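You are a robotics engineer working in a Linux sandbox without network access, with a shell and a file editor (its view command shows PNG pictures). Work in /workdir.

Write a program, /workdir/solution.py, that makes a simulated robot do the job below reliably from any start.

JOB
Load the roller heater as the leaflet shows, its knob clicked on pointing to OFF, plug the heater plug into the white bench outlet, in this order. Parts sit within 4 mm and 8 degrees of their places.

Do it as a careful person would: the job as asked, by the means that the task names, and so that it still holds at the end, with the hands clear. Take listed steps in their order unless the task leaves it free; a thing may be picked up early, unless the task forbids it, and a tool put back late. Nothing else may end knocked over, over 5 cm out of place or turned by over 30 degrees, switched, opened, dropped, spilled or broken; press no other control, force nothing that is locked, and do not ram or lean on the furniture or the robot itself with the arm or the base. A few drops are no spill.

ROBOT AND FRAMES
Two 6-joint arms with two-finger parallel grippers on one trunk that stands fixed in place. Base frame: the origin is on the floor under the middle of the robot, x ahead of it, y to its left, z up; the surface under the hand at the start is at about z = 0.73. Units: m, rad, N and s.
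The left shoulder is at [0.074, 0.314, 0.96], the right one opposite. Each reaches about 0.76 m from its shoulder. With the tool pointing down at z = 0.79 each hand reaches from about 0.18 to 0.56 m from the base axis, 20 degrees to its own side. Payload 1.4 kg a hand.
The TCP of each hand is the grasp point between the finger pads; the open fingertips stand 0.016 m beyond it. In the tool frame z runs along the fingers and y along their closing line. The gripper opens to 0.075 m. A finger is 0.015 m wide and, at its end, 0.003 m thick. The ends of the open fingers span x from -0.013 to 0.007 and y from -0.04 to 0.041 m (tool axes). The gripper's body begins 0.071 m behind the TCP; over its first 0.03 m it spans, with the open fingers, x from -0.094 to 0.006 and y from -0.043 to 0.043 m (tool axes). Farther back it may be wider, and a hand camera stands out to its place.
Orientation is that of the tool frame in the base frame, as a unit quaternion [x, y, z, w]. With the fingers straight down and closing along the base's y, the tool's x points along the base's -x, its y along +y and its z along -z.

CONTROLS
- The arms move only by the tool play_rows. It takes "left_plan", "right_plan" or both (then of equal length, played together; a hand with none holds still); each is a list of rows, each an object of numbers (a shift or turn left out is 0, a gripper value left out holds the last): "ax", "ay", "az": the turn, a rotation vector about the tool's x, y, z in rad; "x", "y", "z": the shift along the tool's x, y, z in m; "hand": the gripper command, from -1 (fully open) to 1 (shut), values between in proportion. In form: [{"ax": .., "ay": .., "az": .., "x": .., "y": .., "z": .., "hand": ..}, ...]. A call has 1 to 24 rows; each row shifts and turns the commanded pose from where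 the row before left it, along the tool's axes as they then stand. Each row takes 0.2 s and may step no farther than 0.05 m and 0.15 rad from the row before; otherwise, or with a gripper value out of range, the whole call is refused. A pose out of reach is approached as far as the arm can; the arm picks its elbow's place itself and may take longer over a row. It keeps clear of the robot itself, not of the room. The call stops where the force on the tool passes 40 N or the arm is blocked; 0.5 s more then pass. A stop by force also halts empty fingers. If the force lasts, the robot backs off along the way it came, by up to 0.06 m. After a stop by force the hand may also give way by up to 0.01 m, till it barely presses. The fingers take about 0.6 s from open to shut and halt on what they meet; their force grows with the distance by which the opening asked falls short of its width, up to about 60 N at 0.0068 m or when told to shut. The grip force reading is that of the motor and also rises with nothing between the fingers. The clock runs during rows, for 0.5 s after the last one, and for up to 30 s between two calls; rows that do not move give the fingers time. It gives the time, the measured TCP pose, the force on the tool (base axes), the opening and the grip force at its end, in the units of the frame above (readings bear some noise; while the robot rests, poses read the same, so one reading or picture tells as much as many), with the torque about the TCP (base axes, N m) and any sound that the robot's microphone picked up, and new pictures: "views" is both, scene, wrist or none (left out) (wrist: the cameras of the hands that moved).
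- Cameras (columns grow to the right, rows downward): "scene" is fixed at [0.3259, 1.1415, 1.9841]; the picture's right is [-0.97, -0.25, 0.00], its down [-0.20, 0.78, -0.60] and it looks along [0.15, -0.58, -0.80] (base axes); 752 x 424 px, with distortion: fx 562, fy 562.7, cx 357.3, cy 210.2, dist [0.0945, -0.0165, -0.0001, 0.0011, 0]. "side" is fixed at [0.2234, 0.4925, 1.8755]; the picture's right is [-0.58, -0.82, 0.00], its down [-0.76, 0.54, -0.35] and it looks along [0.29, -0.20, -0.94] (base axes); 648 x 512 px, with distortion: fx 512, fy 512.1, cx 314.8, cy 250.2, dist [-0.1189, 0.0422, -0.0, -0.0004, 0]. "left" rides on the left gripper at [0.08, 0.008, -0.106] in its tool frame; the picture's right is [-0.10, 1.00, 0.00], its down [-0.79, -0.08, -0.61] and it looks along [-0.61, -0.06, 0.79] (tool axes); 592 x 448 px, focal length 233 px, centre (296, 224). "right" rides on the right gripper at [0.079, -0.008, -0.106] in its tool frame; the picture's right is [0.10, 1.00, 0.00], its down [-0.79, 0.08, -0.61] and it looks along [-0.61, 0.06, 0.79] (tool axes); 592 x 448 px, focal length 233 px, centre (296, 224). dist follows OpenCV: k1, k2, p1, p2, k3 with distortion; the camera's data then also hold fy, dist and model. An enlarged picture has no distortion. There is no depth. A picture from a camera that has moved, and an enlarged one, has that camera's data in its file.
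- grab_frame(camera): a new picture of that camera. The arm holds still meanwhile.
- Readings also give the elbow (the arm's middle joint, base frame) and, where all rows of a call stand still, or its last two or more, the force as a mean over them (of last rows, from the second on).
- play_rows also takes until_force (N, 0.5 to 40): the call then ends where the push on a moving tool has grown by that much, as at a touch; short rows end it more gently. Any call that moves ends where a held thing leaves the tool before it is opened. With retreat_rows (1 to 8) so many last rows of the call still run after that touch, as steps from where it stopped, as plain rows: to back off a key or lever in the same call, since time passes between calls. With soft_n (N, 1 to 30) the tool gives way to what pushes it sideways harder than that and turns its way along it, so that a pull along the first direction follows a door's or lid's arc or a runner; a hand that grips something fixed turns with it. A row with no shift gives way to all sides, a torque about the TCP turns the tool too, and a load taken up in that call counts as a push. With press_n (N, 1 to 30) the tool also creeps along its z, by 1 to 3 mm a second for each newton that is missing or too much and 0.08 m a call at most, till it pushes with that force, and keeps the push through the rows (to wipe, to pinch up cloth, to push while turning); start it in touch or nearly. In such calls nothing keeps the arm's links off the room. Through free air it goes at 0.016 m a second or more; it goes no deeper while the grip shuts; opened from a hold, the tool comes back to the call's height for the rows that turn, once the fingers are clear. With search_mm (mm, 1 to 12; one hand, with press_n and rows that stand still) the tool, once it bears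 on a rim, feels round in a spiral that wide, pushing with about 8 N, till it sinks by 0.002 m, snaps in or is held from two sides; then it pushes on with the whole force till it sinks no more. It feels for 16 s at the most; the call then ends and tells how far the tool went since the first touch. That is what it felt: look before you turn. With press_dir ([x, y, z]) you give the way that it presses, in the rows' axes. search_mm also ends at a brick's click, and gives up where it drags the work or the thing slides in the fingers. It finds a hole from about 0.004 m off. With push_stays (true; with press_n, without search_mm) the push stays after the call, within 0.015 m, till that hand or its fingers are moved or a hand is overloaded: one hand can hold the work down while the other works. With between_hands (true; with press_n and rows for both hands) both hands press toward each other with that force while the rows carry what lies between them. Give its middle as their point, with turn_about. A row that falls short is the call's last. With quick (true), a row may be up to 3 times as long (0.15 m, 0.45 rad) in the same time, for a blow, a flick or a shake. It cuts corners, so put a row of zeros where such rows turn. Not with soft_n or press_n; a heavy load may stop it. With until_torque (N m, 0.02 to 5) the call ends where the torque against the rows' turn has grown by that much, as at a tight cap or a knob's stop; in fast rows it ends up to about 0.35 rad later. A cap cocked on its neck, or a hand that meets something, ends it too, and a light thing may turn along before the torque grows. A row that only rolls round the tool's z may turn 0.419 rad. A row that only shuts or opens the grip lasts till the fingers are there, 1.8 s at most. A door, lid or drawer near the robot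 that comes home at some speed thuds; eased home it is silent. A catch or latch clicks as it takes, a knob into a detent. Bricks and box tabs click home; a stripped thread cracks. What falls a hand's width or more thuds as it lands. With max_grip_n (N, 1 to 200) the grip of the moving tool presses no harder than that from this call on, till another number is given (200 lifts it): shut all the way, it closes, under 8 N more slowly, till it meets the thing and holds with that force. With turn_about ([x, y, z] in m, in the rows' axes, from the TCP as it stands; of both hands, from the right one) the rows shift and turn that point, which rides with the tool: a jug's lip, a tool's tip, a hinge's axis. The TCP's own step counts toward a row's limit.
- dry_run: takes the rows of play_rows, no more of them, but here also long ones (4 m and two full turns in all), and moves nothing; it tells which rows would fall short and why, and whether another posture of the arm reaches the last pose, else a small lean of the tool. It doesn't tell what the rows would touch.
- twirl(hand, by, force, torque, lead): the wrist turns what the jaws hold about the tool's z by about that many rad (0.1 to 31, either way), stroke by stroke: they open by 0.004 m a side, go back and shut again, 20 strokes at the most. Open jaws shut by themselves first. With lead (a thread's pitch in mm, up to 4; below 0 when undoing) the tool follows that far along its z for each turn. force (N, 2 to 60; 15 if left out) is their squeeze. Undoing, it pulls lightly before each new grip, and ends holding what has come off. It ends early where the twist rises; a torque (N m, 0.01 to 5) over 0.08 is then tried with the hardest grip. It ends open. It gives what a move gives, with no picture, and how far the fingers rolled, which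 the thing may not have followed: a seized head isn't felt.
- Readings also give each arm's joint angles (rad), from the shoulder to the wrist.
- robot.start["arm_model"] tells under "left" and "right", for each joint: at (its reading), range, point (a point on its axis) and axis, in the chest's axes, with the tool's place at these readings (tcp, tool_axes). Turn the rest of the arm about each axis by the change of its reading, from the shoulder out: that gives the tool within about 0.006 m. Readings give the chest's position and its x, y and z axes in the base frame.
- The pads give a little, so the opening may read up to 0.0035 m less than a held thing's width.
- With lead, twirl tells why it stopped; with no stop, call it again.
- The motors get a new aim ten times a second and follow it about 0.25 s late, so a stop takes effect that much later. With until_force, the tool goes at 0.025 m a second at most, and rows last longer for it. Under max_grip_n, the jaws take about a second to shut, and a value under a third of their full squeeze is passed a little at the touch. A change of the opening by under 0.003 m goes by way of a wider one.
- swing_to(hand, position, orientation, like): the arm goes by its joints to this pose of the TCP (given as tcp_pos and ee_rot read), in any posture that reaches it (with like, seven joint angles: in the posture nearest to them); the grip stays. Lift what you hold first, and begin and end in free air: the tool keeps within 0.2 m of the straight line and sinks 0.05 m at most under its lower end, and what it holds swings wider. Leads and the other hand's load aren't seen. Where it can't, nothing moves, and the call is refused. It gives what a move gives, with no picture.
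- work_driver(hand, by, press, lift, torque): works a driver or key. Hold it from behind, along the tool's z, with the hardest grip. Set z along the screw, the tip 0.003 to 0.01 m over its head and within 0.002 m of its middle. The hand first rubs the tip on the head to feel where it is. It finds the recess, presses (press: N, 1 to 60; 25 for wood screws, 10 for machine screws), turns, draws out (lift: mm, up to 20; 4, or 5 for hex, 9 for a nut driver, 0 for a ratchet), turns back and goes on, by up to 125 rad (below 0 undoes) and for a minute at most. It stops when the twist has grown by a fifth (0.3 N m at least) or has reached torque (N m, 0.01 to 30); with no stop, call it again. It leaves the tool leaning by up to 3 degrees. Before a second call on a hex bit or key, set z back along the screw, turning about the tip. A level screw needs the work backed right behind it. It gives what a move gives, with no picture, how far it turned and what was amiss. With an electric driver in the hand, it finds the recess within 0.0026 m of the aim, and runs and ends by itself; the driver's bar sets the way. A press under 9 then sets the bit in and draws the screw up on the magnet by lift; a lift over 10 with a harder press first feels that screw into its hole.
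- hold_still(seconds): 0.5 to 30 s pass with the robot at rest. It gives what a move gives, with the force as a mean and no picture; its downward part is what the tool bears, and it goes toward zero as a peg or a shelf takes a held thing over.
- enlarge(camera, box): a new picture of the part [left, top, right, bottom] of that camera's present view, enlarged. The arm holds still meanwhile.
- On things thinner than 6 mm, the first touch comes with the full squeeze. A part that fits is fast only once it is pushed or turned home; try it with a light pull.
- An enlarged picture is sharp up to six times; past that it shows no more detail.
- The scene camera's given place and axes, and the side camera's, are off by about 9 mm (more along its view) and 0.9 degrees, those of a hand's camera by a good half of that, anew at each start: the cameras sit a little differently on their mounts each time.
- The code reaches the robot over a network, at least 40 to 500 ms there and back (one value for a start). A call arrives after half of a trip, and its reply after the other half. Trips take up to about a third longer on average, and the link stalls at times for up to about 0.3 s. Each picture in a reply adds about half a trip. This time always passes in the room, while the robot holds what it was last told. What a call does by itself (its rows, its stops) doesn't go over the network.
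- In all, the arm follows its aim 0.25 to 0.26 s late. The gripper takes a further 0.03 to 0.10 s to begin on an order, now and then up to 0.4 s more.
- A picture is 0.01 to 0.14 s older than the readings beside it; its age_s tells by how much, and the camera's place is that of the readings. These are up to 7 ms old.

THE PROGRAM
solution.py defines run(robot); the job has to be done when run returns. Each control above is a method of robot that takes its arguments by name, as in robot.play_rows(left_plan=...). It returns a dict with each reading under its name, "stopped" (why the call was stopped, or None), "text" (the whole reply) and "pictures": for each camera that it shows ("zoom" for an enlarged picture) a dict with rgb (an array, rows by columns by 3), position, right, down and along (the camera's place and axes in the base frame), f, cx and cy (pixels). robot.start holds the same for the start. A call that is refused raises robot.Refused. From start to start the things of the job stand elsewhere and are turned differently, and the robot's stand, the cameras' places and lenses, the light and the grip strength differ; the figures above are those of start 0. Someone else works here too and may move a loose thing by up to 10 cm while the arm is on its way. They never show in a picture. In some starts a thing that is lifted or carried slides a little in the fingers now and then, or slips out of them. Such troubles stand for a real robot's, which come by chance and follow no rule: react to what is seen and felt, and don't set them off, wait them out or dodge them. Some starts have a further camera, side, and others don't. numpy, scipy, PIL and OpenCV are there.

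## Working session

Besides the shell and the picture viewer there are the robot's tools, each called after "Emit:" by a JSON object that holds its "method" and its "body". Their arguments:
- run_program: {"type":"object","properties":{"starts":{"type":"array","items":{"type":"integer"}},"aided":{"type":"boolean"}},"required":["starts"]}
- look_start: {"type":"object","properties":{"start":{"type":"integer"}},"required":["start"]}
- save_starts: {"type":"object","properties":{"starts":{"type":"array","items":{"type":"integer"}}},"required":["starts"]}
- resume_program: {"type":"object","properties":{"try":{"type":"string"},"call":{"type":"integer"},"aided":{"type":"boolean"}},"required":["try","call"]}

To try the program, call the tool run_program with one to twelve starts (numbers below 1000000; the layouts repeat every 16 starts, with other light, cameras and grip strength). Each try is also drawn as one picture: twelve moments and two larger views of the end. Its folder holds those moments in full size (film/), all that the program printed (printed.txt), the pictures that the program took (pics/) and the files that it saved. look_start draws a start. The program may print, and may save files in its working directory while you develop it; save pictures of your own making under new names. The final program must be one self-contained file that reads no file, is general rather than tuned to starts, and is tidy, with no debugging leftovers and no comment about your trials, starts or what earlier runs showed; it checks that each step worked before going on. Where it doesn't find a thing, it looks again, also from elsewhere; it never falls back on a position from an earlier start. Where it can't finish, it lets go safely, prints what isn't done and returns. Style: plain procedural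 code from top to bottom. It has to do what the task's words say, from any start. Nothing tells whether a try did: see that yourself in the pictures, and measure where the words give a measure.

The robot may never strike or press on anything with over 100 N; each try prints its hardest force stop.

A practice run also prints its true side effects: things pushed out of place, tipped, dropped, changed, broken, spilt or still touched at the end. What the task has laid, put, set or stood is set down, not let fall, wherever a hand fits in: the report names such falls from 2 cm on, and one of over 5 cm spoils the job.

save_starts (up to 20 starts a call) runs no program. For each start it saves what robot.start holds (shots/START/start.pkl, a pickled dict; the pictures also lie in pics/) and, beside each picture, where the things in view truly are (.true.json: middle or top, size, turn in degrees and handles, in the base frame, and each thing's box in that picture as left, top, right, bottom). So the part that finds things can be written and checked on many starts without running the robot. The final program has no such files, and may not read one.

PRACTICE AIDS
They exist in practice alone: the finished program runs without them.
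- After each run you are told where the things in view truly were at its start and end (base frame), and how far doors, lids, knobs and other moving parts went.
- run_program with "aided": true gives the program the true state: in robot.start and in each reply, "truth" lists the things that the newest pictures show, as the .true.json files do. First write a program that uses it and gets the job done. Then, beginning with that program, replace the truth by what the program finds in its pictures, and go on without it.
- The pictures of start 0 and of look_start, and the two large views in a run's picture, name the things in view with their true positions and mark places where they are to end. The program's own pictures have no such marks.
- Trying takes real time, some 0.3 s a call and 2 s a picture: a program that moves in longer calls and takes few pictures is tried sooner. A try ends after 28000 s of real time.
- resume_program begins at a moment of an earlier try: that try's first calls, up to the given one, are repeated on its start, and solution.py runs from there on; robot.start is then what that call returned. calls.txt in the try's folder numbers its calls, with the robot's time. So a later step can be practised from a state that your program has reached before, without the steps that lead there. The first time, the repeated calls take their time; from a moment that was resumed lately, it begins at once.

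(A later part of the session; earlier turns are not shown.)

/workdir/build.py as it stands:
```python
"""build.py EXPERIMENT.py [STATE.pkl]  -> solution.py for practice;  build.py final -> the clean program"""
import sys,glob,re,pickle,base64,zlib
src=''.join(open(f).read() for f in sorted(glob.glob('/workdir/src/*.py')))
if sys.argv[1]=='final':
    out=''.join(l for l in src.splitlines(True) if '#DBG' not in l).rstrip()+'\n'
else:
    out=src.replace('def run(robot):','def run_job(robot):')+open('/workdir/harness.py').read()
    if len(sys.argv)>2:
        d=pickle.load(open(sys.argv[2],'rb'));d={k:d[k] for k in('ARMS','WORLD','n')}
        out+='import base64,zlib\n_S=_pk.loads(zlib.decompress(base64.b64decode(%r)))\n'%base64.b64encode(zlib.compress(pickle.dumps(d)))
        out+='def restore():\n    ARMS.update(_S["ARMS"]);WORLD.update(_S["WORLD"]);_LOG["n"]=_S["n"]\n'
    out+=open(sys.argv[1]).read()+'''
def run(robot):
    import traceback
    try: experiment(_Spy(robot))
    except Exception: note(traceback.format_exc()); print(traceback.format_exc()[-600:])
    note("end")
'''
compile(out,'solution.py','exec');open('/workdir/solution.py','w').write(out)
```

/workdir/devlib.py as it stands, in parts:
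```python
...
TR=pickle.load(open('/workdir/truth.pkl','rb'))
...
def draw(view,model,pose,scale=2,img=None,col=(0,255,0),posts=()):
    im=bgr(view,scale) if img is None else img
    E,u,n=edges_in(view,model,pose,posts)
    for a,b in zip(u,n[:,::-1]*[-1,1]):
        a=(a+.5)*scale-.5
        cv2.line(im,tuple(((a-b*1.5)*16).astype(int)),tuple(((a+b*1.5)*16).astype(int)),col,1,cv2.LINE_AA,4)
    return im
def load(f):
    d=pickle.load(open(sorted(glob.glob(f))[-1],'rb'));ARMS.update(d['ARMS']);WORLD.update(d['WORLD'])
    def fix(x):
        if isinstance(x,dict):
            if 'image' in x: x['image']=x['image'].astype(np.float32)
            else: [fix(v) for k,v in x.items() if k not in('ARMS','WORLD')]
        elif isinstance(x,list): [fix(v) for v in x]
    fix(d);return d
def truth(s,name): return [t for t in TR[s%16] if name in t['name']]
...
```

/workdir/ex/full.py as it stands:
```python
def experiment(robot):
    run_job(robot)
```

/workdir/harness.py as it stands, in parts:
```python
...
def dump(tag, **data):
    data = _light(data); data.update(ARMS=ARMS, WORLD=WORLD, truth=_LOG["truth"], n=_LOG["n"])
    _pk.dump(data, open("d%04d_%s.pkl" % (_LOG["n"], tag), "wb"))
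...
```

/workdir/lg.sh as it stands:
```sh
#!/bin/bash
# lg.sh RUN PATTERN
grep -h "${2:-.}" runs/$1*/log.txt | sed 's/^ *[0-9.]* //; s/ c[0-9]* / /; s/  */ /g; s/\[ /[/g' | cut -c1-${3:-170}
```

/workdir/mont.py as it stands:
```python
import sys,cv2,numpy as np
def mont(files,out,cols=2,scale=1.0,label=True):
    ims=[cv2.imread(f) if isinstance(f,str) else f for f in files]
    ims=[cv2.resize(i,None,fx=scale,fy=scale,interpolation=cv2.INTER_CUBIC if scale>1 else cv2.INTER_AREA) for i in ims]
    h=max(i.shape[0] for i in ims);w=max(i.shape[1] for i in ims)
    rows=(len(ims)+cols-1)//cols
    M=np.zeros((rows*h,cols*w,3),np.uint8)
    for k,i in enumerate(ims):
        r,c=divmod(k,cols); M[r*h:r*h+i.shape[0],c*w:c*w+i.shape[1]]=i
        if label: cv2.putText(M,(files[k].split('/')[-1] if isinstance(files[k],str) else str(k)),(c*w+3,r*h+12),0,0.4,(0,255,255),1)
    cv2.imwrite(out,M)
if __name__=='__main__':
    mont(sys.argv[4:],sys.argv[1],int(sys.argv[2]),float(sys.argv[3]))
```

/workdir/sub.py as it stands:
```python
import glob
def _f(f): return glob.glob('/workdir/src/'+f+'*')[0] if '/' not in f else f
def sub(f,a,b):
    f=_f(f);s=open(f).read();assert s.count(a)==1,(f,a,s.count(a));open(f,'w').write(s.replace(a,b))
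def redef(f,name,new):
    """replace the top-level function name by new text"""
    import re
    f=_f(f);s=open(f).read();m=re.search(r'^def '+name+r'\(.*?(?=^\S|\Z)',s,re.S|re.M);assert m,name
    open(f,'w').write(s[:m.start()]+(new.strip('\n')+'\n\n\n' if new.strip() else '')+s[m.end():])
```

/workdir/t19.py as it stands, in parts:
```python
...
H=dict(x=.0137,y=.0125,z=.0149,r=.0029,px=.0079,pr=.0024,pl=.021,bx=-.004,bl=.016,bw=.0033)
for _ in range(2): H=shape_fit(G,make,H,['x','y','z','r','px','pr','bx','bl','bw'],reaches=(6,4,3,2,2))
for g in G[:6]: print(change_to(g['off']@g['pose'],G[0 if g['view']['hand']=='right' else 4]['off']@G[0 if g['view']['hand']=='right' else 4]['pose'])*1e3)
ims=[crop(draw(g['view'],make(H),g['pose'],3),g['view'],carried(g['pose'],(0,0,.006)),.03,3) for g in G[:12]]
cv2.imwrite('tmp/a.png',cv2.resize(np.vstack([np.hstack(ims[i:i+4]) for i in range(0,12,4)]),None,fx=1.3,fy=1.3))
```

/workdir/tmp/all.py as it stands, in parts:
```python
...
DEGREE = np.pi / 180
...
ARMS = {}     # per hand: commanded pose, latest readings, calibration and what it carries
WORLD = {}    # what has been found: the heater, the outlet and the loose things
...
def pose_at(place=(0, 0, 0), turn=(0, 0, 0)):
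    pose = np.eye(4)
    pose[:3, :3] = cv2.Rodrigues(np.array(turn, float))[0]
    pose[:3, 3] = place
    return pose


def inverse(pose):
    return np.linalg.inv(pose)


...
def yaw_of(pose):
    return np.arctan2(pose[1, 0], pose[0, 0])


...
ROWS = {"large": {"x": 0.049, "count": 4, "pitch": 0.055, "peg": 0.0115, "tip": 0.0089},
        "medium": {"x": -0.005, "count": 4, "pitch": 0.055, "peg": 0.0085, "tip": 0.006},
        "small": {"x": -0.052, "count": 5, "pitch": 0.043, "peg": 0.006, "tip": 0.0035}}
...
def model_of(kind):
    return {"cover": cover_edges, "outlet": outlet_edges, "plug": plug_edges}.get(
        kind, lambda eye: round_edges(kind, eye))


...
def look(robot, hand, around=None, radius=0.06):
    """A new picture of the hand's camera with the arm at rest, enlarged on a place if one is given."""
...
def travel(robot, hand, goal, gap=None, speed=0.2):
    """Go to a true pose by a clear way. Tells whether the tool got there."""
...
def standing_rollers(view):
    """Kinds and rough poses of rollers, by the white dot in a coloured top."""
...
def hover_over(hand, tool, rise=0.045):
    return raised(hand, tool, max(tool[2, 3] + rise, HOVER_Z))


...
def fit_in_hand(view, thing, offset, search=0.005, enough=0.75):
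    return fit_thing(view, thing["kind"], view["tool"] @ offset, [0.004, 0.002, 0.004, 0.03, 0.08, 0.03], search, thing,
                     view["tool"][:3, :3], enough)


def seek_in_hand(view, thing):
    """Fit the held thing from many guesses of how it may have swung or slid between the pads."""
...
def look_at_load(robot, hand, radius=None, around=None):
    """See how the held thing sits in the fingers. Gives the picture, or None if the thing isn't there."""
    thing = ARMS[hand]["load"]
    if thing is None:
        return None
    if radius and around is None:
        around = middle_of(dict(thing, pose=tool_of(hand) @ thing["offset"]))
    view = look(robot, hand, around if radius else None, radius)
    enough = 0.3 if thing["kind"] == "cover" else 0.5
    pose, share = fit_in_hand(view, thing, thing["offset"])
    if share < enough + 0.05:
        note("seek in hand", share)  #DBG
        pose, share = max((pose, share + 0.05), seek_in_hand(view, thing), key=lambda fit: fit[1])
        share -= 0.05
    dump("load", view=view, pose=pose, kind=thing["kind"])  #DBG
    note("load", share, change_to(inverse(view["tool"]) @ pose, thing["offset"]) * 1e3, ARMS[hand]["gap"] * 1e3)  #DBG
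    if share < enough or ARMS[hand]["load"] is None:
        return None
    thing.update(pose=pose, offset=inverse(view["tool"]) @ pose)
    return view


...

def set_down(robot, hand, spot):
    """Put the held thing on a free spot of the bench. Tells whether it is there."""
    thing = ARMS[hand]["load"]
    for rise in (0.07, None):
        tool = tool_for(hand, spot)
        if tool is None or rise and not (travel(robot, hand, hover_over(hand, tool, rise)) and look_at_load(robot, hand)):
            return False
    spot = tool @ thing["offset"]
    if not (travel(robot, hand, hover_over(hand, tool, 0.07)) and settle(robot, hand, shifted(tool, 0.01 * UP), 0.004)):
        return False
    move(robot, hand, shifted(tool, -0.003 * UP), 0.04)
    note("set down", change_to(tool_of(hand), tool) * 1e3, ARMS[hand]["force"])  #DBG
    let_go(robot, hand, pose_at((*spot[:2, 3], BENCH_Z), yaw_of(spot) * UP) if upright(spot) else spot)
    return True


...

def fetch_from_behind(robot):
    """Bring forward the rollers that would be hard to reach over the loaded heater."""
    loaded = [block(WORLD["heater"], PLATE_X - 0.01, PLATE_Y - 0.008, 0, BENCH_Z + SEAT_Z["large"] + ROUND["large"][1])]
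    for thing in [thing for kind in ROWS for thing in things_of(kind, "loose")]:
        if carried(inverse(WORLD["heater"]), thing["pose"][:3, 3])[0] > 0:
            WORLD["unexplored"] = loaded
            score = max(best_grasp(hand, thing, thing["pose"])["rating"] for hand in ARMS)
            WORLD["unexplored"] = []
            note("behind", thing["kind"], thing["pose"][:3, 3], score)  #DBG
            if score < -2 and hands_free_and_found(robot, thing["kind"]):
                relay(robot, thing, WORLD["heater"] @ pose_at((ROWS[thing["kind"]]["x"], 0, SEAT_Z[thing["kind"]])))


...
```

```bash
cd /workdir && cat > tmp/e1.py <<'EOF'
exec(open('sub.py').read())
sub('60','''        pose, share = max((pose, share + 0.05), seek_in_hand(view, thing), key=lambda fit: fit[1])
        share -= 0.05
''','''        whole = look(robot, hand) if radius else view
        sought, met = seek_in_hand(whole, thing)
        dump("seek", view=whole, pose=sought, kind=thing["kind"])  #DBG
        if met > max(share, enough) + 0.1:
            pose, share = fit_in_hand(view, thing, inverse(whole["tool"]) @ sought, 0.003, 0)
''')
sub('60','''def set_down(robot, hand, spot):
    """Put the held thing on a free spot of the bench. Tells whether it is there."""''','''def set_down(robot, hand, spot, even_blind=False):
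    """Put the held thing on a free spot of the bench. Tells whether it is there."""''')
sub('60','''        if tool is None or rise and not (travel(robot, hand, hover_over(hand, tool, rise)) and look_at_load(robot, hand)):
            return False
''','''        if tool is None or rise and not (travel(robot, hand, hover_over(hand, tool, rise))
                                         and (look_at_load(robot, hand) or even_blind)):
            return False
''')
sub('70','''                set_down(robot, hand, spot)
    return''','''                set_down(robot, hand, spot, even_blind=not tries)
    return''')
sub('90','''    fetch_from_behind(robot)
''','''    for _ in range(2):
        fetch_from_behind(robot)
''')
EOF
python tmp/e1.py && python build.py ex/full.py && cat src/20_arm.py src/40_calib.py
```

```text
# ---------------------------------------------------------------- the arms' kinematics

SHOULDER = {"left": np.array([0.06, 0.3, 0.96]), "right": np.array([0.06, -0.3, 0.96])}
SHOULDER_OUT, UPPER_ARM, FOREARM, FOREARM_BEND, WRIST_LINK = 0.02, 0.264, 0.25224, 0.2402, 0.074
STRAIGHT_ELBOW = np.pi - FOREARM_BEND
TOOL_LENGTH, TOOL_SIDE = 0.1663, 0.044
JOINT_LOW = np.array([-1.45, -1.40, 0.25, -1.45, -1.45, -1.96])
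JOINT_HIGH = np.array([1.45, 1.95, 2.75, 1.45, 1.45, 1.96])
STIFFNESS = np.array([78, 78, 78, 9.5, 9.5, 9.5])
WRIST_BEND = 0.2    # how far a wrist joint may be commanded past where it is held
LINK_WEIGHTS = np.array([11.8, 9.8, 4.4, 3.9, 6.9])


def chain(hand, joints):
    """The tool's pose and the torque of gravity about each joint, for one or many sets of joint angles."""
    swing, lift, elbow, nod, side, roll = (joints[..., k, None] for k in range(6))
    out = np.cos(swing) * [1, 0, 0] + np.sin(swing) * [0, 1, 0]
    across = np.cos(swing) * [0, 1, 0] - np.sin(swing) * [1, 0, 0]
    fore = elbow - lift - np.pi / 2
    wrist = np.cos(fore - nod) * out + np.sin(fore - nod) * UP
    normal = np.sin(fore - nod) * out - np.cos(fore - nod) * UP
    z = np.cos(side) * wrist + np.sin(side) * across
    sideways = np.cos(side) * across - np.sin(side) * wrist
    x = np.cos(roll) * normal + np.sin(roll) * sideways
    y = np.cos(roll) * sideways - np.sin(roll) * normal
    at_lift = SHOULDER[hand] + SHOULDER_OUT * out
    at_elbow = at_lift + UPPER_ARM * (np.sin(lift) * out + np.cos(lift) * UP)
    at_nod = at_elbow + FOREARM * (np.cos(fore + FOREARM_BEND) * out + np.sin(fore + FOREARM_BEND) * UP)
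    at_side = at_nod + WRIST_LINK * wrist
    tcp = at_side + TOOL_LENGTH * z + TOOL_SIDE * x
    pose = np.zeros(joints.shape[:-1] + (4, 4))
    pose[..., :3, :] = np.stack([x, y, z, tcp], -1)
    pose[..., 3, 3] = 1
    centres = [(at_lift + at_elbow) / 2, (at_elbow + at_nod) / 2, (at_nod + at_side) / 2, at_side + 0.04 * z,
               at_side + 0.07 * z]
    hinges = [(at_lift, across), (at_elbow, -across), (at_nod, across), (at_side, -normal), (at_side, z)]
    torques = np.zeros(joints.shape)
    for k, (place, axis) in enumerate(hinges):
        lever = sum(weight * (centre - place) for weight, centre in zip(LINK_WEIGHTS[k:], centres[k:]))
        torques[..., k + 1] = lever[..., 0] * axis[..., 1] - lever[..., 1] * axis[..., 0]
    return pose, torques


def joints_for(hand, pose):
    """Joint angles for one or many tool poses; beyond reach, those of the stretched arm."""
    x, z = pose[..., :3, 0], pose[..., :3, 2]
    wrist = pose[..., :3, 3] - TOOL_LENGTH * z - TOOL_SIDE * x - SHOULDER[hand]
    swing = np.arctan2(wrist[..., 1], wrist[..., 0])
    x_out, z_out = (v[..., 0] * np.cos(swing) + v[..., 1] * np.sin(swing) for v in (x, z))
    x_across, z_across = (v[..., 1] * np.cos(swing) - v[..., 0] * np.sin(swing) for v in (x, z))
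    side = np.arcsin(np.clip(z_across, -1, 1))
    slope = np.arctan2(z[..., 2], z_out)
    roll = np.arctan2(x_across / np.maximum(np.cos(side), 1e-6), x_out * np.sin(slope) - x[..., 2] * np.cos(slope))
    out = np.hypot(wrist[..., 0], wrist[..., 1]) - SHOULDER_OUT - WRIST_LINK * np.cos(slope)
    height = wrist[..., 2] - WRIST_LINK * np.sin(slope)
    span = np.clip(np.hypot(out, height), 0.02, UPPER_ARM + FOREARM - 1e-9)
    lift = np.pi / 2 - np.arctan2(height, out) - np.arccos(
        (UPPER_ARM ** 2 + span ** 2 - FOREARM ** 2) / (2 * UPPER_ARM * span))
    elbow = np.arccos((UPPER_ARM ** 2 + FOREARM ** 2 - span ** 2) / (2 * UPPER_ARM * FOREARM)) - FOREARM_BEND
    return np.stack([swing, lift, elbow, wrapped(elbow - lift - np.pi / 2 - slope), side, roll], -1)


def joint_errors(hand, joints, errors):
    """True less read joint angles: a fixed offset and a sag under the arm's own weight."""
    return errors[:6] + errors[6:12] * chain(hand, joints)[1]


def trunk_pose(errors):
    """How the trunk truly stands: a little lower than read, and leaning."""
    chest = pose_at(SHOULDER["left"][2] * UP)
    return nudged(chest, np.r_[0, 0, errors[18:21], 0]) @ inverse(chest)


def true_pose(hand, read, errors=None):
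    errors = ARMS[hand]["errors"] if errors is None else errors
    joints = joints_for(hand, read)
    return trunk_pose(errors) @ chain(hand, joints + joint_errors(hand, joints, errors))[0]


def true_joints(hand, pose):
    return joints_for(hand, inverse(trunk_pose(ARMS[hand]["errors"])) @ pose)


def read_joints(hand, pose):
    """What the joints read when the tool truly has this pose."""
    joints = true_joints(hand, pose)
    return joints - joint_errors(hand, joints, ARMS[hand]["errors"])


def joint_room(hand, pose):
    """How far the joint nearest to its limit is from it; below zero out of reach or too near the robot's body."""
    joints = read_joints(hand, pose)
    camera = carried(chain(hand, joints)[0], ARMS[hand]["mount"][:3, 3])
    room = np.minimum(np.minimum(joints - JOINT_LOW, JOINT_HIGH - joints).min(-1),
                      15 * (camera[..., 0] - np.where(camera[..., 2] < 0.88, 0.194, 0.162)))
    return np.where(true_joints(hand, pose)[..., 2] > STRAIGHT_ELBOW - 0.01, -1.0, room)


def tool_of(hand):
    """The tool's true pose now."""
    return true_pose(hand, ARMS[hand]["read"])


def azimuth(hand, place):
    return np.arctan2(place[1] - SHOULDER[hand][1], place[0] - SHOULDER[hand][0])


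# ---------------------------------------------------------------- calibration
# An arm's errors: six joint offsets, six joint compliances, the shift and turn of its camera on the mount,
# and the height and the two tilts of the trunk, which both arms share.

USUAL_ERRORS = np.array([0, 3, 8, 12, 0, 8] + [0, 1, 1.55, 7.5, 12.5, 0] + [0] * 6 + [-3.5, 0, -16]) / 1000
ERROR_SPREAD = np.array([28, 14, 16, 45, 32, 40] + [0.1, 0.5, 0.7, 2, 2.5, 1] + [4, 4, 7.5] + [7] * 3 + [2, 5, 5]) / 1000
HEATER_SPREAD = np.array([0.05, 0.05, 0.001, 1e-5, 1e-5, 0.1])
SIGHTING_NOISE = np.diag([0.0004] * 3 + [0.001] * 3) ** 2


def fingertips_in(view, gap):
    """Pixels of the two fingertips, seen against a bright background, or None."""
    grey = view["image"].mean(2)
    tips = carried(view["tool"], [(FINGERTIP[0], sign * (gap / 2 + FINGERTIP[1]), FINGERTIP[2]) for sign in (-1, 1)])
    span = int(0.13 * view["f"])
    found = []
    for column, row in project(view, tips).astype(int):
        patch = grey[max(row - span, 0):row + span, max(column - span, 0):column + span]
        dark, bright = np.percentile(patch, (5, 60))
        _, labels, stats, _ = cv2.connectedComponentsWithStats((patch < (dark + bright) / 2).astype(np.uint8))
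        if bright < dark + 25 or not labels[-1].any():
            return None
        finger = np.bincount(labels[-1][labels[-1] > 0]).argmax()
        top = stats[finger, cv2.CC_STAT_TOP]
        if top < 3 or (labels[top:top + 4] == finger).sum() > 0.16 * view["f"]:
            return None
        middle = np.nonzero(labels[top:top + 4] == finger)[1].mean()
        above, below = patch[top - 1:top + 1, int(round(middle))]
        fraction = np.clip((above - (dark + bright) / 2) / max(above - below, 1), 0, 1)
        found.append((middle + max(column - span, 0), top - 1 + fraction + max(row - span, 0)))
    return carried(inverse(view["tool"]), tips), (np.array(found) - view["centre"]) / view["f"]


def calibration_misses(hand, errors, heater):
    """Weighted differences between what the hand's camera has seen and what these errors would show it."""
    arm = ARMS[hand]
    mount = camera_mount(hand, errors)
    misses = [(errors - USUAL_ERRORS) / ERROR_SPREAD]
    for tips, directions in arm["fingertips"]:
        local = carried(inverse(mount), tips)
        misses.append((local[:, :2] / local[:, 2:] - directions).ravel() / 0.001)
    if arm["sightings"]:
        reads, cameras, seen, weights = (np.array(part) for part in zip(*arm["sightings"]))
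        expected = cameras @ inverse(true_pose(hand, reads, errors) @ mount) @ heater
        misses.append((weights @ change_to(expected, seen)[:, :, None]).ravel())
    return np.concatenate(misses)


def adjust_calibration(rounds=3):
    """Least squares for both arms' errors and the heater's pose, over all that has been seen so far."""
    step = 1e-4
    columns = {"left": np.r_[6:24, 42:45], "right": np.r_[24:45]}
    for done in range(rounds):
        heater = WORLD["heater"]
        normal, pull = np.diag(np.arange(45) < 6).astype(float), np.zeros(45)
        pull[2] = (BENCH_Z - heater[2, 3]) / HEATER_SPREAD[2]
        for hand, arm in ARMS.items():
            errors, sighted = arm["errors"], 6 * len(arm["sightings"])
            misses = calibration_misses(hand, errors, heater)
            slopes = np.zeros((len(misses), 45))
            for k, change in enumerate(np.diag(HEATER_SPREAD) * step):
                slopes[:, k] = (calibration_misses(hand, errors, nudged(heater, change)) - misses) / step
            for k, change in zip(columns[hand], np.diag(ERROR_SPREAD) * step):
                slopes[:, k] = (calibration_misses(hand, errors + change, heater) - misses) / step
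            trust = np.ones(len(misses))
            if sighted and done:
                trust[-sighted:] = np.repeat(1 / (1 + (misses[-sighted:].reshape(-1, 6) ** 2).mean(1) / 4), 6)
            normal += slopes.T @ (slopes * trust[:, None])
            pull -= slopes.T @ (misses * trust)
        change = np.linalg.solve(normal, pull)
        WORLD["heater"] = nudged(heater, change[:6] * HEATER_SPREAD)
        for hand, arm in ARMS.items():
            arm["errors"] = arm["errors"] + change[columns[hand]] * ERROR_SPREAD


def heater_roughly(view):
    """The heater's pose by its dark plate in a white surround, or None."""
    cell = 0.004
    grid = level_grid((0.25, -0.3), (0.95, 0.9), BENCH_Z + PLATE_Z, cell)
    colours, seen = laid_flat(view, grid)
    tint = np.log(colours + 2) - np.log(bench_colour(view) + 2)
    not_bench = tint[..., 0] - tint[..., 1] > 0.15
    white, dark = seen & not_bench & (tint[..., 1] > 0.15), seen & not_bench & (tint[..., 1] < -0.1)
    a, b = np.meshgrid(*[np.arange(-55, 56) * cell] * 2, indexing="ij")
    best, best_score = None, 0.8
    for yaw in np.arange(-45, 46, 3) * DEGREE:
        x, y = a * np.cos(yaw) + b * np.sin(yaw), b * np.cos(yaw) - a * np.sin(yaw)
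        plate = (np.abs(x) < PLATE_X) & (np.abs(y) < PLATE_Y)
        rim = (np.abs(x) < BODY_X) & (y > BODY_Y[0]) & (y < BODY_Y[1]) & ~plate
        score = averaged(dark - 0.5 * white, plate / plate.sum()) + averaged(white - 1.0 * dark, rim / rim.sum())
        if score.max() > best_score:
            place = grid[np.unravel_index(score.argmax(), score.shape)]
            best, best_score = pose_at(place - PLATE_Z * UP, yaw * UP), score.max()
    return best


def sight_heater(view, coarse=False, posts=()):
    """Fit the heater in a picture and keep the result for the calibration. Gives its pose as seen, or None."""
    pose = WORLD["heater"]
    if coarse:
        pose = swung_onto_edges(view, heater_edges, pose, 2 * int(0.07 * view["f"]), np.arange(-8, 9, 4) * DEGREE)
    spread = [0.02] * 3 + [0.06] * 3 if coarse else [0.004] * 3 + [0.015] * 3
    reaches = (10, 8, 5, 3, 2, 1.5) if coarse else (5, 3, 2, 1.5)
    pose, share, information = fit_edges([view], heater_edges, pose, spread, reaches, posts)
    note("sight", view["hand"], coarse, share, change_to(pose, WORLD["heater"]) * 1e3)  #DBG
    if share < 0.6:
        return None
    weight = np.linalg.cholesky(inverse(inverse(information) + SIGHTING_NOISE)).T
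    ARMS[view["hand"]]["sightings"].append((view["read"], view["pose"], pose, weight))
    return pose


def bench_colour(view):
    """The colour of the green bench in this camera, kept from the last picture that showed enough of it."""
    colours, seen = laid_flat(view, level_grid((0.3, -0.3), (0.8, 0.8), BENCH_Z, 0.008))
    green = colours[seen & (colours[..., 1] > 1.12 * colours[..., 0]) & (colours[..., 1] > 0.8 * colours[..., 2])]
    if len(green) > 150:
        ARMS[view["hand"]]["bench colour"] = np.median(green, 0)
    return ARMS[view["hand"]]["bench colour"]
```

Emit:
{"method": "run_program", "body": {"starts": [206,214,208,210]}}

```text
start 206: the program ran to its end; ended at 520 s after 256 calls; force stops 0; side effects: none; picture: runs/027_start206/film.png
truly, at the start (base frame, m): large heated roller middle [0.449, -0.087, 0.761], turned -82.0 degrees; large heated roller middle [0.399, 0.068, 0.761], turned -102.0 degrees; large heated roller middle [0.441, 0.253, 0.761], turned -166.0 degrees; large heated roller middle [0.481, -0.173, 0.761], turned -21.0 degrees; medium heated roller middle [0.388, -0.284, 0.761], turned 45.0 degrees; medium heated roller middle [0.363, -0.062, 0.761], turned 136.0 degrees; medium heated roller middle [0.32, -0.17, 0.761], turned -4.0 degrees; medium heated roller middle [0.781, 0.141, 0.761], turned 104.0 degrees; small heated roller middle [0.395, -0.209, 0.761], turned 153.0 degrees; small heated roller middle [0.495, 0.062, 0.761], turned -77.0 degrees; small heated roller middle [0.598, -0.291, 0.761], turned 57.0 degrees; small heated roller middle [0.388, -0.113, 0.761], turned -109.0 degrees; small heated roller middle [0.402, 0.164, 0.761], turned -126.0 degrees; roller pin pot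 middle [0.457, 0.365, 0.752], turned 82.0 degrees; clear roller cover middle [0.605, 0.566, 0.779], turned -127.0 degrees; heat knob middle [0.44, 0.474, 0.739], turned 53.0 degrees
truly, at the end (base frame, m): large heated roller middle [0.648, 0.265, 0.803], turned -44.0 degrees; large heated roller middle [0.638, 0.211, 0.803], turned -95.0 degrees; large heated roller middle [0.628, 0.157, 0.803], turned -165.0 degrees; large heated roller middle [0.659, 0.319, 0.803], turned 17.0 degrees; medium heated roller middle [0.595, 0.275, 0.803], turned 104.0 degrees; medium heated roller middle [0.575, 0.167, 0.803], turned 174.0 degrees; medium heated roller middle [0.585, 0.221, 0.803], turned 45.0 degrees; medium heated roller middle [0.802, 0.156, 0.761], turned 97.0 degrees; small heated roller middle [0.395, -0.209, 0.761], turned 153.0 degrees; small heated roller middle [0.495, 0.062, 0.761], turned -77.0 degrees; small heated roller middle [0.598, -0.291, 0.761], turned 57.0 degrees; small heated roller middle [0.388, -0.113, 0.761], turned -109.0 degrees; small heated roller middle [0.402, 0.164, 0.761], turned -126.0 degrees; roller pin pot middle [0.457, 0.365, 0.752], turned 82.0 degrees; clear roller cover middle [0.605, 0.566, 0.779], turned -127.0 degrees; heat knob middle [0.44, 0.474, 0.739], turned 53.0 degrees
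Not in place: medium roller, small roller, small roller, small roller, small roller, small roller, knob, pot, cover, plug

start 214: the program ran to its end; ended at 941 s after 490 calls; force stops 0; side effects: none; picture: runs/027_start214/film.png
truly, at the start (base frame, m): large heated roller middle [0.401, -0.078, 0.761], turned -87.0 degrees; large heated roller middle [0.379, -0.211, 0.761], turned -6.0 degrees; large heated roller middle [0.436, 0.313, 0.761], turned 99.0 degrees; large heated roller middle [0.427, -0.288, 0.761], turned -38.0 degrees; medium heated roller middle [0.522, -0.032, 0.761], turned -27.0 degrees; medium heated roller middle [0.396, 0.187, 0.761], turned 124.0 degrees; medium heated roller middle [0.46, -0.137, 0.761], turned 66.0 degrees; medium heated roller middle [0.322, -0.138, 0.761], turned -36.0 degrees; small heated roller middle [0.523, -0.114, 0.761], turned -20.0 degrees; small heated roller middle [0.695, 0.02, 0.761], turned -124.0 degrees; small heated roller middle [0.484, -0.208, 0.761], turned 125.0 degrees; small heated roller middle [0.445, 0.039, 0.761], turned -169.0 degrees; small heated roller middle [0.573, -0.285, 0.761], turned 35.0 degrees; roller pin pot middle [0.512, 0.431, 0.752], turned 147.0 degrees; clear roller cover middle [0.646, 0.557, 0.779], turned -98.0 degrees; heat knob middle [0.461, 0.384, 0.739], turned -126.0 degrees
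truly, at the end (base frame, m): large heated roller middle [0.639, 0.211, 0.803], turned -58.0 degrees; large heated roller middle [0.649, 0.266, 0.803], turned 35.0 degrees; large heated roller middle [0.629, 0.157, 0.803], turned 88.0 degrees; large heated roller middle [0.658, 0.319, 0.803], turned 11.0 degrees; medium heated roller middle [0.586, 0.221, 0.803], turned -1.0 degrees; medium heated roller middle [0.576, 0.167, 0.803], turned 134.0 degrees; medium heated roller middle [0.596, 0.275, 0.803], turned 102.0 degrees; medium heated roller middle [0.605, 0.329, 0.803], turned 21.0 degrees; small heated roller middle [0.536, 0.214, 0.803], turned -1.0 degrees; small heated roller middle [0.551, 0.299, 0.803], turned -140.0 degrees; small heated roller middle [0.544, 0.256, 0.803], turned 155.0 degrees; small heated roller middle [0.529, 0.172, 0.803], turned -150.0 degrees; small heated roller middle [0.559, 0.341, 0.803], turned 103.0 degrees; roller pin pot middle [0.612, 0.09, 0.774], turned 136.0 degrees; clear roller cover middle [0.595, 0.247, 0.815], turned -100.0 degrees; heat knob middle [0.524, 0.107, 0.775], turned -102.0 degrees
The heater is loaded and plugged in.

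start 208: the program ran to its end; ended at 530 s after 229 calls; force stops 0; side effects: none; picture: runs/027_start208/film.png
truly, at the start (base frame, m): large heated roller middle [0.477, 0.337, 0.761], turned -142.0 degrees; large heated roller middle [0.433, 0.075, 0.761], turned -24.0 degrees; large heated roller middle [0.508, 0.097, 0.761], turned -69.0 degrees; large heated roller middle [0.436, -0.225, 0.761], turned 172.0 degrees; medium heated roller middle [0.479, -0.094, 0.761], turned 158.0 degrees; medium heated roller middle [0.441, 0.292, 0.761], turned 103.0 degrees; medium heated roller middle [0.376, 0.279, 0.761], turned 64.0 degrees; medium heated roller middle [0.454, 0.406, 0.761], turned -67.0 degrees; small heated roller middle [0.417, 0.215, 0.761], turned -25.0 degrees; small heated roller middle [0.397, -0.074, 0.761], turned -104.0 degrees; small heated roller middle [0.34, 0.004, 0.761], turned -75.0 degrees; small heated roller middle [0.335, -0.125, 0.761], turned 124.0 degrees; small heated roller middle [0.365, 0.099, 0.761], turned 174.0 degrees; roller pin pot middle [0.486, 0.692, 0.752], turned 125.0 degrees; clear roller cover middle [0.648, 0.608, 0.779], turned -100.0 degrees; heat knob middle [0.381, 0.443, 0.739], turned 22.0 degrees
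truly, at the end (base frame, m): large heated roller middle [0.628, 0.228, 0.803], turned -175.0 degrees; large heated roller middle [0.638, 0.282, 0.803], turned -17.0 degrees; large heated roller middle [0.648, 0.336, 0.803], turned -52.0 degrees; large heated roller middle [0.436, -0.225, 0.761], turned 172.0 degrees; medium heated roller middle [0.479, -0.094, 0.761], turned 158.0 degrees; medium heated roller middle [0.441, 0.292, 0.761], turned 103.0 degrees; medium heated roller middle [0.376, 0.279, 0.761], turned 64.0 degrees; medium heated roller middle [0.454, 0.406, 0.761], turned -67.0 degrees; small heated roller middle [0.417, 0.215, 0.761], turned -25.0 degrees; small heated roller middle [0.397, -0.074, 0.761], turned -104.0 degrees; small heated roller middle [0.34, 0.004, 0.761], turned -75.0 degrees; small heated roller middle [0.335, -0.125, 0.761], turned 124.0 degrees; small heated roller middle [0.365, 0.099, 0.761], turned 174.0 degrees; roller pin pot middle [0.486, 0.692, 0.752], turned 125.0 degrees; clear roller cover middle [0.648, 0.608, 0.779], turned -100.0 degrees; heat knob middle [0.381, 0.443, 0.739], turned 22.0 degrees
Not in place: large roller, medium roller, medium roller, medium roller, medium roller, small roller, small roller, small roller, small roller, small roller, knob, pot, cover, plug

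start 210: the program ran to its end; ended at 955 s after 530 calls; force stops 0; side effects: none; picture: runs/027_start210/film.png
truly, at the start (base frame, m): large heated roller middle [0.442, -0.094, 0.761], turned -117.0 degrees; large heated roller middle [0.344, 0.052, 0.761], turned -35.0 degrees; large heated roller middle [0.403, 0.113, 0.761], turned 99.0 degrees; large heated roller middle [0.461, -0.193, 0.761], turned -52.0 degrees; medium heated roller middle [0.359, -0.028, 0.761], turned 80.0 degrees; medium heated roller middle [0.507, -0.013, 0.761], turned 134.0 degrees; medium heated roller middle [0.632, -0.248, 0.761], turned 97.0 degrees; medium heated roller middle [0.395, 0.379, 0.761], turned -28.0 degrees; small heated roller middle [0.413, -0.28, 0.761], turned -171.0 degrees; small heated roller middle [0.34, -0.106, 0.761], turned 141.0 degrees; small heated roller middle [0.354, -0.178, 0.761], turned 53.0 degrees; small heated roller middle [0.431, 0.199, 0.761], turned 62.0 degrees; small heated roller middle [0.305, -0.133, 0.761], turned -156.0 degrees; roller pin pot middle [0.483, 0.654, 0.752], turned -117.0 degrees; clear roller cover middle [0.632, 0.551, 0.779], turned -104.0 degrees; heat knob middle [0.471, 0.447, 0.739], turned 125.0 degrees
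truly, at the end (base frame, m): large heated roller middle [0.648, 0.265, 0.803], turned -77.0 degrees; large heated roller middle [0.638, 0.211, 0.803], turned -18.0 degrees; large heated roller middle [0.628, 0.157, 0.803], turned 118.0 degrees; large heated roller middle [0.658, 0.32, 0.803], turned -24.0 degrees; medium heated roller middle [0.595, 0.275, 0.803], turned 120.0 degrees; medium heated roller middle [0.586, 0.22, 0.803], turned 164.0 degrees; medium heated roller middle [0.605, 0.329, 0.803], turned 156.0 degrees; medium heated roller middle [0.575, 0.167, 0.803], turned -48.0 degrees; small heated roller middle [0.559, 0.341, 0.803], turned -130.0 degrees; small heated roller middle [0.536, 0.214, 0.803], turned -120.0 degrees; small heated roller middle [0.552, 0.298, 0.803], turned 92.0 degrees; small heated roller middle [0.529, 0.172, 0.803], turned 71.0 degrees; small heated roller middle [0.544, 0.257, 0.803], turned -117.0 degrees; roller pin pot middle [0.612, 0.091, 0.774], turned -147.0 degrees; clear roller cover middle [0.594, 0.247, 0.815], turned -100.0 degrees; heat knob middle [0.524, 0.107, 0.775], turned -97.0 degrees
The heater is loaded and plugged in.
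```

```bash
cd /workdir && python summ.py 027 && ./lg.sh 027_start208 . 150 | tail -40
```

```text
== runs/027_start206 ['519.6', '#256', 'c58'] {'hover': (9, 0.0), 'load': (7, 0.77), 'heater': (14, 0.75), 'sits': (7, 0.68)} relays 11 feel 0
   158.7 #85 : search ['medium', 'cover'] left (0.38, 0.08) 25
   183.7 #89 : search ['cover'] left (0.79, 0.08) 25
   205.6 #101 : relay -5.5419 left (array([0.41, 0.3 , 0.73]), array([-0., -0., 1.]))
   205.6 #101 medium: approach left medium [779.26 134.26 730.46] -5.5419 67.9618
   231.4 #109 medium: grip 0.1 29.6 [ 4.64 -0.22 12.04 -2.44 -38.25 -2.28]
   234.4 #111 medium: relay -5.5164 left (array([0.41, 0.3 , 0.73]), array([-0., -0., 1.]))
   234.4 #111 medium: approach left medium [780.18 133.93 729.62] -5.5164 68.0046
   242.1 #114 medium: hover 0.0 [-0.03 -0. -0.01]
   385.5 #189 large: lower 0.0335 [ 0.03 0.18 41.21 -4.41 -10.89 -0.34] [-1.8 0.1 1.2]
   387.7 #190 large: lower -0.001 [ 0.46 0.16 5.54 -3.66 -7.47 -2.11] [-0.5 0.8 -0.3]
   509.0 #255 medium: relay -inf None None
   509.0 #255 medium: approach left medium [800.84 149.77 729.81] -inf 180.0
   509.0 #255 medium: relay -inf None None
   509.0 #255 medium: approach left medium [800.84 149.77 729.81] -inf 180.0
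   509.0 #255 medium: relay -inf None None
   509.0 #255 medium: approach left medium [800.84 149.77 729.81] -inf 180.0
   509.0 #255 medium: relay -inf None None
   509.0 #255 medium: approach left medium [800.84 149.77 729.81] -inf 180.0
   509.0 #255 medium: relay -inf None None
   509.0 #255 medium: approach left medium [800.84 149.77 729.81] -inf 180.0
   509.0 #255 medium: relay -inf None None
   509.0 #255 medium: approach left medium [800.84 149.77 729.81] -inf 180.0
   509.0 #255 medium: relay -inf None None
   509.0 #255 medium: approach left medium [800.84 149.77 729.81] -inf 180.0
   509.0 #255 medium: relay -inf None None
   509.0 #255 medium: approach left medium [800.84 149.77 729.81] -inf 180.0
   509.0 #255 medium: relay -inf None None
   509.0 #255 medium: approach left medium [800.84 149.77 729.81] -inf 180.0
== runs/027_start208 ['530.0', '#229', 'c54'] {'hover': (12, 0.08), 'load': (3, 0.72), 'heater': (6, 0.72), 'sits': (3, 0.81)} relays 0 feel 0
   280.4 #147 large: hover 0.0847 [-0.44 -0.08 -0.09]
   280.4 #147 large: search ['large'] right [ 0.43 -0.25] 0
   310.3 #157 large: hover 0.1452 [0.63 0.64 0.55]
   310.3 #157 large: search ['large'] right [ 0.43 -0.25] 0
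   340.3 #167 large: hover 0.129 [0.66 0.94 0.34]
   340.3 #167 large: search ['large'] right [ 0.43 -0.25] 0
   369.9 #177 large: hover 0.129 [-0.54 0.81 0.66]
   369.9 #177 large: search ['large'] right [ 0.43 -0.25] 0
   400.1 #187 large: hover 0.1129 [-0.05 0.96 0.59]
   400.1 #187 large: search ['large'] right [ 0.43 -0.25] 0
   429.8 #197 large: hover 0.1452 [ 0.26 -0.24 0.34]
   429.8 #197 large: search ['large'] right [ 0.43 -0.25] 0
   459.5 #207 large: hover 0.1452 [0.89 0.07 0.4 ]
   459.5 #207 large: search ['large'] right [ 0.43 -0.25] 0
   490.0 #217 large: hover 0.1613 [0.09 0.97 0.44]
   490.0 #217 large: search ['large'] right [ 0.43 -0.25] 0
   520.4 #227 large: hover 0.1613 [0.74 0.1 0.32]
== runs/027_start210 ['954.9', '#530', 'c85'] {'hover': (21, 0.73), 'load': (23, 0.57), 'heater': (34, 0.64), 'sits': (16, 0.7), 'over': (2, 0.63), 'outlet': (1, 0.84), 'plugged': (1, 0.71)} relays 2 feel 8
   342.3 #197 medium: lower 0.0335 [ 7.71 -1.64 48.14 -3.02 -35.8 -0.3 ] [-0.3 0.9 3.1]
   451.6 #256 medium: load 0.5682 [ 1.04 -0.21 -2.16 -2.03 -1.19 1.4 ] 29.0
   644.5 #370 knob: approach left knob [471.11 446.54 727.1 ] -3.7279 4.993
   695.5 #392 knob: text: heard: snap
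   695.5 #392 knob: pushed 7 [-1.69 -0.99 -2.93 0.65 -9.73 2.83] [-2.7 0.5 6.7]
   919.0 #516 plug: pushed 6 [ 0.66 0.95 8.27 0.4 -10.45 -1.16] [ 4. -3.8 4. ]
   926.2 #518 plug: pushed 16 [ 1.1 -0.82 3.74 -3.67 -13.56 -0.48] [-0.6 1.8 1.5]
   933.0 #520 plug: pushed 18 [ 0.5 -1.95 3.23 -1.92 -19.08 1.34] [-2.9 2.1 2.1]
   940.8 #522 plug: pushed 22 [ 0.41 -2.62 -0.68 -2.96 -24.42 4.79] [1.9 0.6 1.3]
   946.4 #527 plug: plugged 0.7093 0.1611
== runs/027_start214 ['941.3', '#490', 'c79'] {'hover': (20, 0.69), 'load': (20, 0.62), 'heater': (32, 0.62), 'sits': (16, 0.67), 'over': (2, 0.64), 'outlet': (1, 0.83), 'plugged': (1, 0.69)} relays 1 feel 2
   695.8 #368 knob: text: heard: snap
   695.8 #368 knob: pushed 7 [-0.22 -0.48 -1.21 -1.92 -1.33 1.37] [ 2.8 -1.1 6. ]
   910.5 #478 plug: pushed 6 [ 1.25 -0.68 8.04 5.63 1.02 -2.45] [ 2.7 -3.1 2.8]
   918.0 #480 plug: pushed 16 [ 1.89 -2.73 2.93 10.81 4.87 -7.88] [-2.8 2.7 3.3]
   925.8 #482 plug: pushed 18 [ 1.39 -3.79 -0.97 5.71 4.08 -10.89] [ 0.1 -0.2 2.2]
   932.0 #487 plug: plugged 0.6897 0.1609
#137 lower 0.0335 [-0.68 0.57 38.81 -2.83 -4.69 2.41] [0.4 -0.3 -0.6]
#138 lower -0.001 [0.59 0.34 4.64 -4.6 -4.43 1.55] [0.6 0.2 -0.2]
#143 heater 0.7917 [-0.46 0.39 -0.61 -2.89 -2.36 -0.81]
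#143 sits 0.8226 [-0.09 0.23 -0.33 0.32 -1.39 0.28]
#143 load_part large -1.9295
#143 approach left large [434.11 -245.43 730.42] -1.9295 53.9971
#147 hover 0.0847 [-0.44 -0.08 -0.09]
#147 search ['large'] right [0.43 -0.25] 0
#152 load_part large -1.9536
#152 approach left large [433.15 -245.81 730.05] -1.9536 54.0099
#157 hover 0.1452 [0.63 0.64 0.55]
#157 search ['large'] right [0.43 -0.25] 0
#162 load_part large -1.9561
#162 approach left large [433.2 -245.92 730.15] -1.9561 54.0245
#167 hover 0.129 [0.66 0.94 0.34]
#167 search ['large'] right [0.43 -0.25] 0
#172 load_part large -1.9566
#172 approach left large [433.1 -245.89 730.32] -1.9566 54.004
#177 hover 0.129 [-0.54 0.81 0.66]
#177 search ['large'] right [0.43 -0.25] 0
#182 load_part large -1.9521
#182 approach left large [433.14 -245.77 730.03] -1.9521 54.0214
#187 hover 0.1129 [-0.05 0.96 0.59]
#187 search ['large'] right [0.43 -0.25] 0
#192 load_part large -1.9501
#192 approach left large [433.28 -245.39 730.17] -1.9501 54.0075
#197 hover 0.1452 [0.26 -0.24 0.34]
#197 search ['large'] right [0.43 -0.25] 0
#202 load_part large -1.9509
#202 approach left large [433.19 -245.58 730.25] -1.9509 54.0276
#207 hover 0.1452 [0.89 0.07 0.4 ]
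#207 search ['large'] right [0.43 -0.25] 0
#212 load_part large -1.9495
#212 approach left large [433.09 -245.54 730.23] -1.9495 54.0038
#217 hover 0.1613 [0.09 0.97 0.44]
#217 search ['large'] right [0.43 -0.25] 0
#222 load_part large -1.9494
#222 approach left large [433.07 -245.54 730.26] -1.9494 54.0186
#227 hover 0.1613 [0.74 0.1 0.32]
#229 end
```

```bash
cd /workdir && ./lg.sh 027_start208 sight 150; cat > t32.py <<'EOF'
exec(open('devlib.py').read())
d=load(f'runs/027_start208/d0147_hover.pkl');v=d['view']
print(ARMS['right']['errors']*1e3);print(ARMS['left']['errors']*1e3)
for t in WORLD['things']: print(t['kind'],t['state'],t['pose'][:3,3]*1e3,t['quality'])
print(standing_rollers(v))
im=draw(v,model_of('large'),d['pose'],2);im=draw(v,model_of('large'),pose_at((.436,-.225,.73)),2,im,(0,0,255))
cv2.imwrite('tmp/a.png',im[::-1,::-1])
EOF
python t32.py
```

```text
#11 sight left True 0.9297 [3.88 -4.61 -17.56 -19.15 89.84 -10.78]
#14 sight left True 0.9487 [8.05 0.09 5.86 0.82 -4.18 0.32]
#17 sight left True 0.9472 [-3.73 -1.28 -3.52 -5.95 17.85 1.01]
#20 sight left False 0.9058 [2.72 -2.27 1.5 4.65 0.87 1.18]
#23 sight left False 0.7399 [-3.69 0.1 -2.73 -2.9 12.35 -0.96]
#26 sight left False 0.9059 [1.59 0.97 1.07 -6.44 -5.24 3.23]
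#29 sight left False 0.9226 [0.71 -1.88 -0.67 -4.91 -8.48 0.49]
#32 sight left False 0.8901 [-3.82 -0.02 -0.04 -2.46 -0.96 -0.45]
#35 sight left False 0.8132 [1.41 0.37 1.96 4.33 -1.13 1.85]
#61 sight right True 0.2857 [-30.61 20.38 -4.81 58.11 76.56 -19.98]
#64 sight right True 0.7913 [-31.79 4.38 8.03 27.32 6.2 -10.07]
#64 sight right True 0.9018 [0.32 -0.15 0.01 1.31 3.21 -2.94]
#67 sight right True 0.7565 [0.03 0.25 0.19 4.93 4.5 0.63]
#70 sight right False 0.811 [-0.59 0.04 -0.1 -1.91 4. 1.01]
#73 sight right False 0.747 [-0.34 0.4 0.81 -0.52 0.88 0.01]
[-48.213   7.528  12.306  36.875 -20.853 -12.103   0.      0.687   1.465   7.829  13.328   0.     -3.807  -1.346   3.248  -1.861  -1.74    1.511  -2.954   1.236 -13.798]
[-61.894  13.564  30.927 -64.259  19.622  14.717   0.      0.908   0.534   6.658  12.776   0.      5.49   -2.164   4.233   2.643   1.604   2.29   -2.954   1.236 -13.798]
medium loose [484.281 383.672 729.816] 2.3875456303684346
large placed [649.035 196.601 771.727] 0.0
large placed [674.241 303.674 771.727] 0.0
small loose [438.36  194.436 730.145] 2.3241362009848925
medium loose [401.175 260.32  729.699] 1.8848088836463834
medium loose [465.977 271.465 729.578] 2.66969414082514
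cover loose [687.941 577.507 726.47 ] 1.6507544691502234
pot loose [529.552 670.143 729.486] 1.2323363590435126
small loose [378.111  79.291 728.972] 2.4723280073251437
knob loose [409.275 424.586 729.812] 1.6493872299886025
outlet loose [632.018 -23.921 767.55 ] 1.7897530512418767
small loose [ 334.395 -139.042  730.402] 1.5680473508681676
small loose [401.583 -91.702 730.945] 1.6057124061276828
large placed [661.638 250.137 771.727] 0.0
small loose [346.271 -11.854 730.847] 1.7198531504491392
medium loose [ 482.567 -115.821  730.546] 1.621898828726818
plug loose [ 572.145 -137.142  743.318] 1.3532749807741338
large loose [ 434.113 -245.426  730.418] 0.0
[('large', array([[ 1.   ,  0.   ,  0.   ,  0.424],
       [ 0.   ,  1.   ,  0.   , -0.232],
       [ 0.   ,  0.   ,  1.   ,  0.73 ],
       [ 0.   ,  0.   ,  0.   ,  1.   ]])), ('large', array([[ 1.   ,  0.   ,  0.   ,  0.432],
       [ 0.   ,  1.   ,  0.   , -0.212],
       [ 0.   ,  0.   ,  1.   ,  0.73 ],
       [ 0.   ,  0.   ,  0.   ,  1.   ]])), ('large', array([[ 1.   ,  0.   ,  0.   ,  0.404],
       [ 0.   ,  1.   ,  0.   , -0.22 ],
       [ 0.   ,  0.   ,  1.   ,  0.73 ],
       [ 0.   ,  0.   ,  0.   ,  1.   ]])), ('large', array([[ 1.   ,  0.   ,  0.   ,  0.396],
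       [ 0.   ,  1.   ,  0.   , -0.19 ],
       [ 0.   ,  0.   ,  1.   ,  0.73 ],
       [ 0.   ,  0.   ,  0.   ,  1.   ]])), ('large', array([[ 1.  ,  0.  ,  0.  ,  0.42],
       [ 0.  ,  1.  ,  0.  , -0.19],
       [ 0.  ,  0.  ,  1.  ,  0.73],
       [ 0.  ,  0.  ,  0.  ,  1.  ]]))]
```

View /workdir/tmp/a.png

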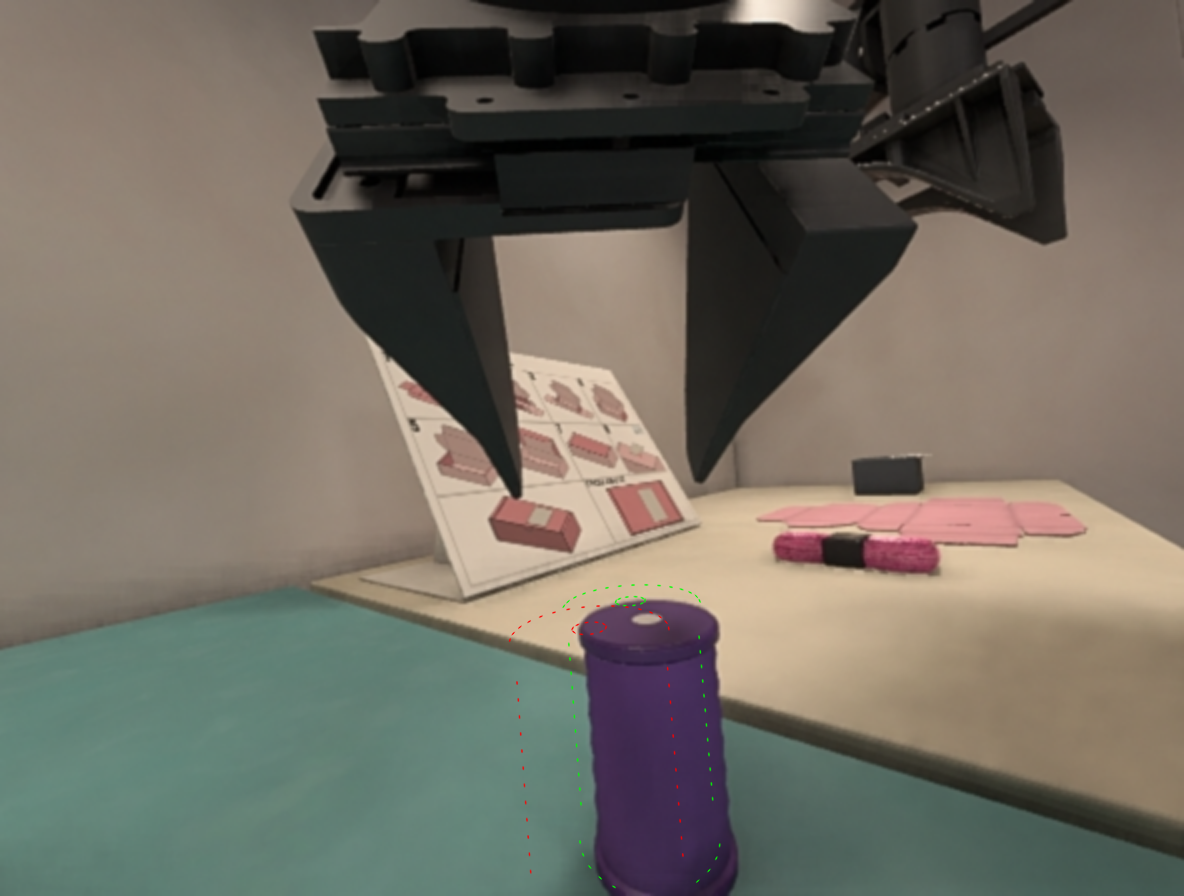

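```bash
cd /workdir && cat > t33.py <<'EOF'
exec(open('devlib.py').read())
VERB=False
print([ (t['name'],t.get('middle'),t.get('turn')) for t in TR[0] if 'roller h' in t['name'] or 'heater' in t['name']])
for f in sorted(glob.glob('runs/0[12][0-9]_start*/d*_world.pkl')):
    s=int(f.split('start')[1].split('/')[0])
    try: d=load(f)
    except Exception as e: print(f,e);continue
    if len(ARMS['left']['errors'])!=21: continue
    out=[]
    for t in WORLD['things']:
        if t['kind'] in ROWS:
            c=np.array([x['middle'][:2] for x in truth(s,t['kind']+' heated')]);k=np.linalg.norm(c-t['pose'][:2,3],axis=1).argmin()
            out.append(np.r_[t['pose'][:2,3]-c[k]])
    out=np.array(out)*1e3
    print(f[5:20],WORLD['heater'][:3,3]*1e3,round(yaw_of(WORLD['heater'])/DEGREE,1),'mean',out.mean(0).round(0),'max',np.abs(out).max().round(0),ARMS['left']['errors'][:6].round(3)*1e3,ARMS['right']['errors'][:6].round(3)*1e3)
EOF
python t33.py
```

```text
[]Traceback (most recent call last):
  File "/workdir/t33.py", line 12, in <module>
    c=np.array([x['middle'][:2] for x in truth(s,t['kind']+' heated')]);k=np.linalg.norm(c-t['pose'][:2,3],axis=1).argmin()
                ~^^^^^^^^^^
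KeyError: 'middle'
```

```bash
cd /workdir && python -c "
import pickle
T=pickle.load(open('truth.pkl','rb'));print(T[0][0]);print([t['name'] for t in T[0]])"
```

```text
{'name': 'large heated roller', 'centre': [0.477, 0.337, 0.761], 'size': [0.038, 0.036, 0.062], 'yaw': -142.0, 'tilt': 0, 'foot_top_z': [0.73, 0.792]}
['large heated roller', 'large heated roller', 'large heated roller', 'large heated roller', 'medium heated roller', 'medium heated roller', 'medium heated roller', 'medium heated roller', 'small heated roller', 'small heated roller', 'small heated roller', 'small heated roller', 'small heated roller', 'roller pin pot', 'clear roller cover', 'heat knob']
```

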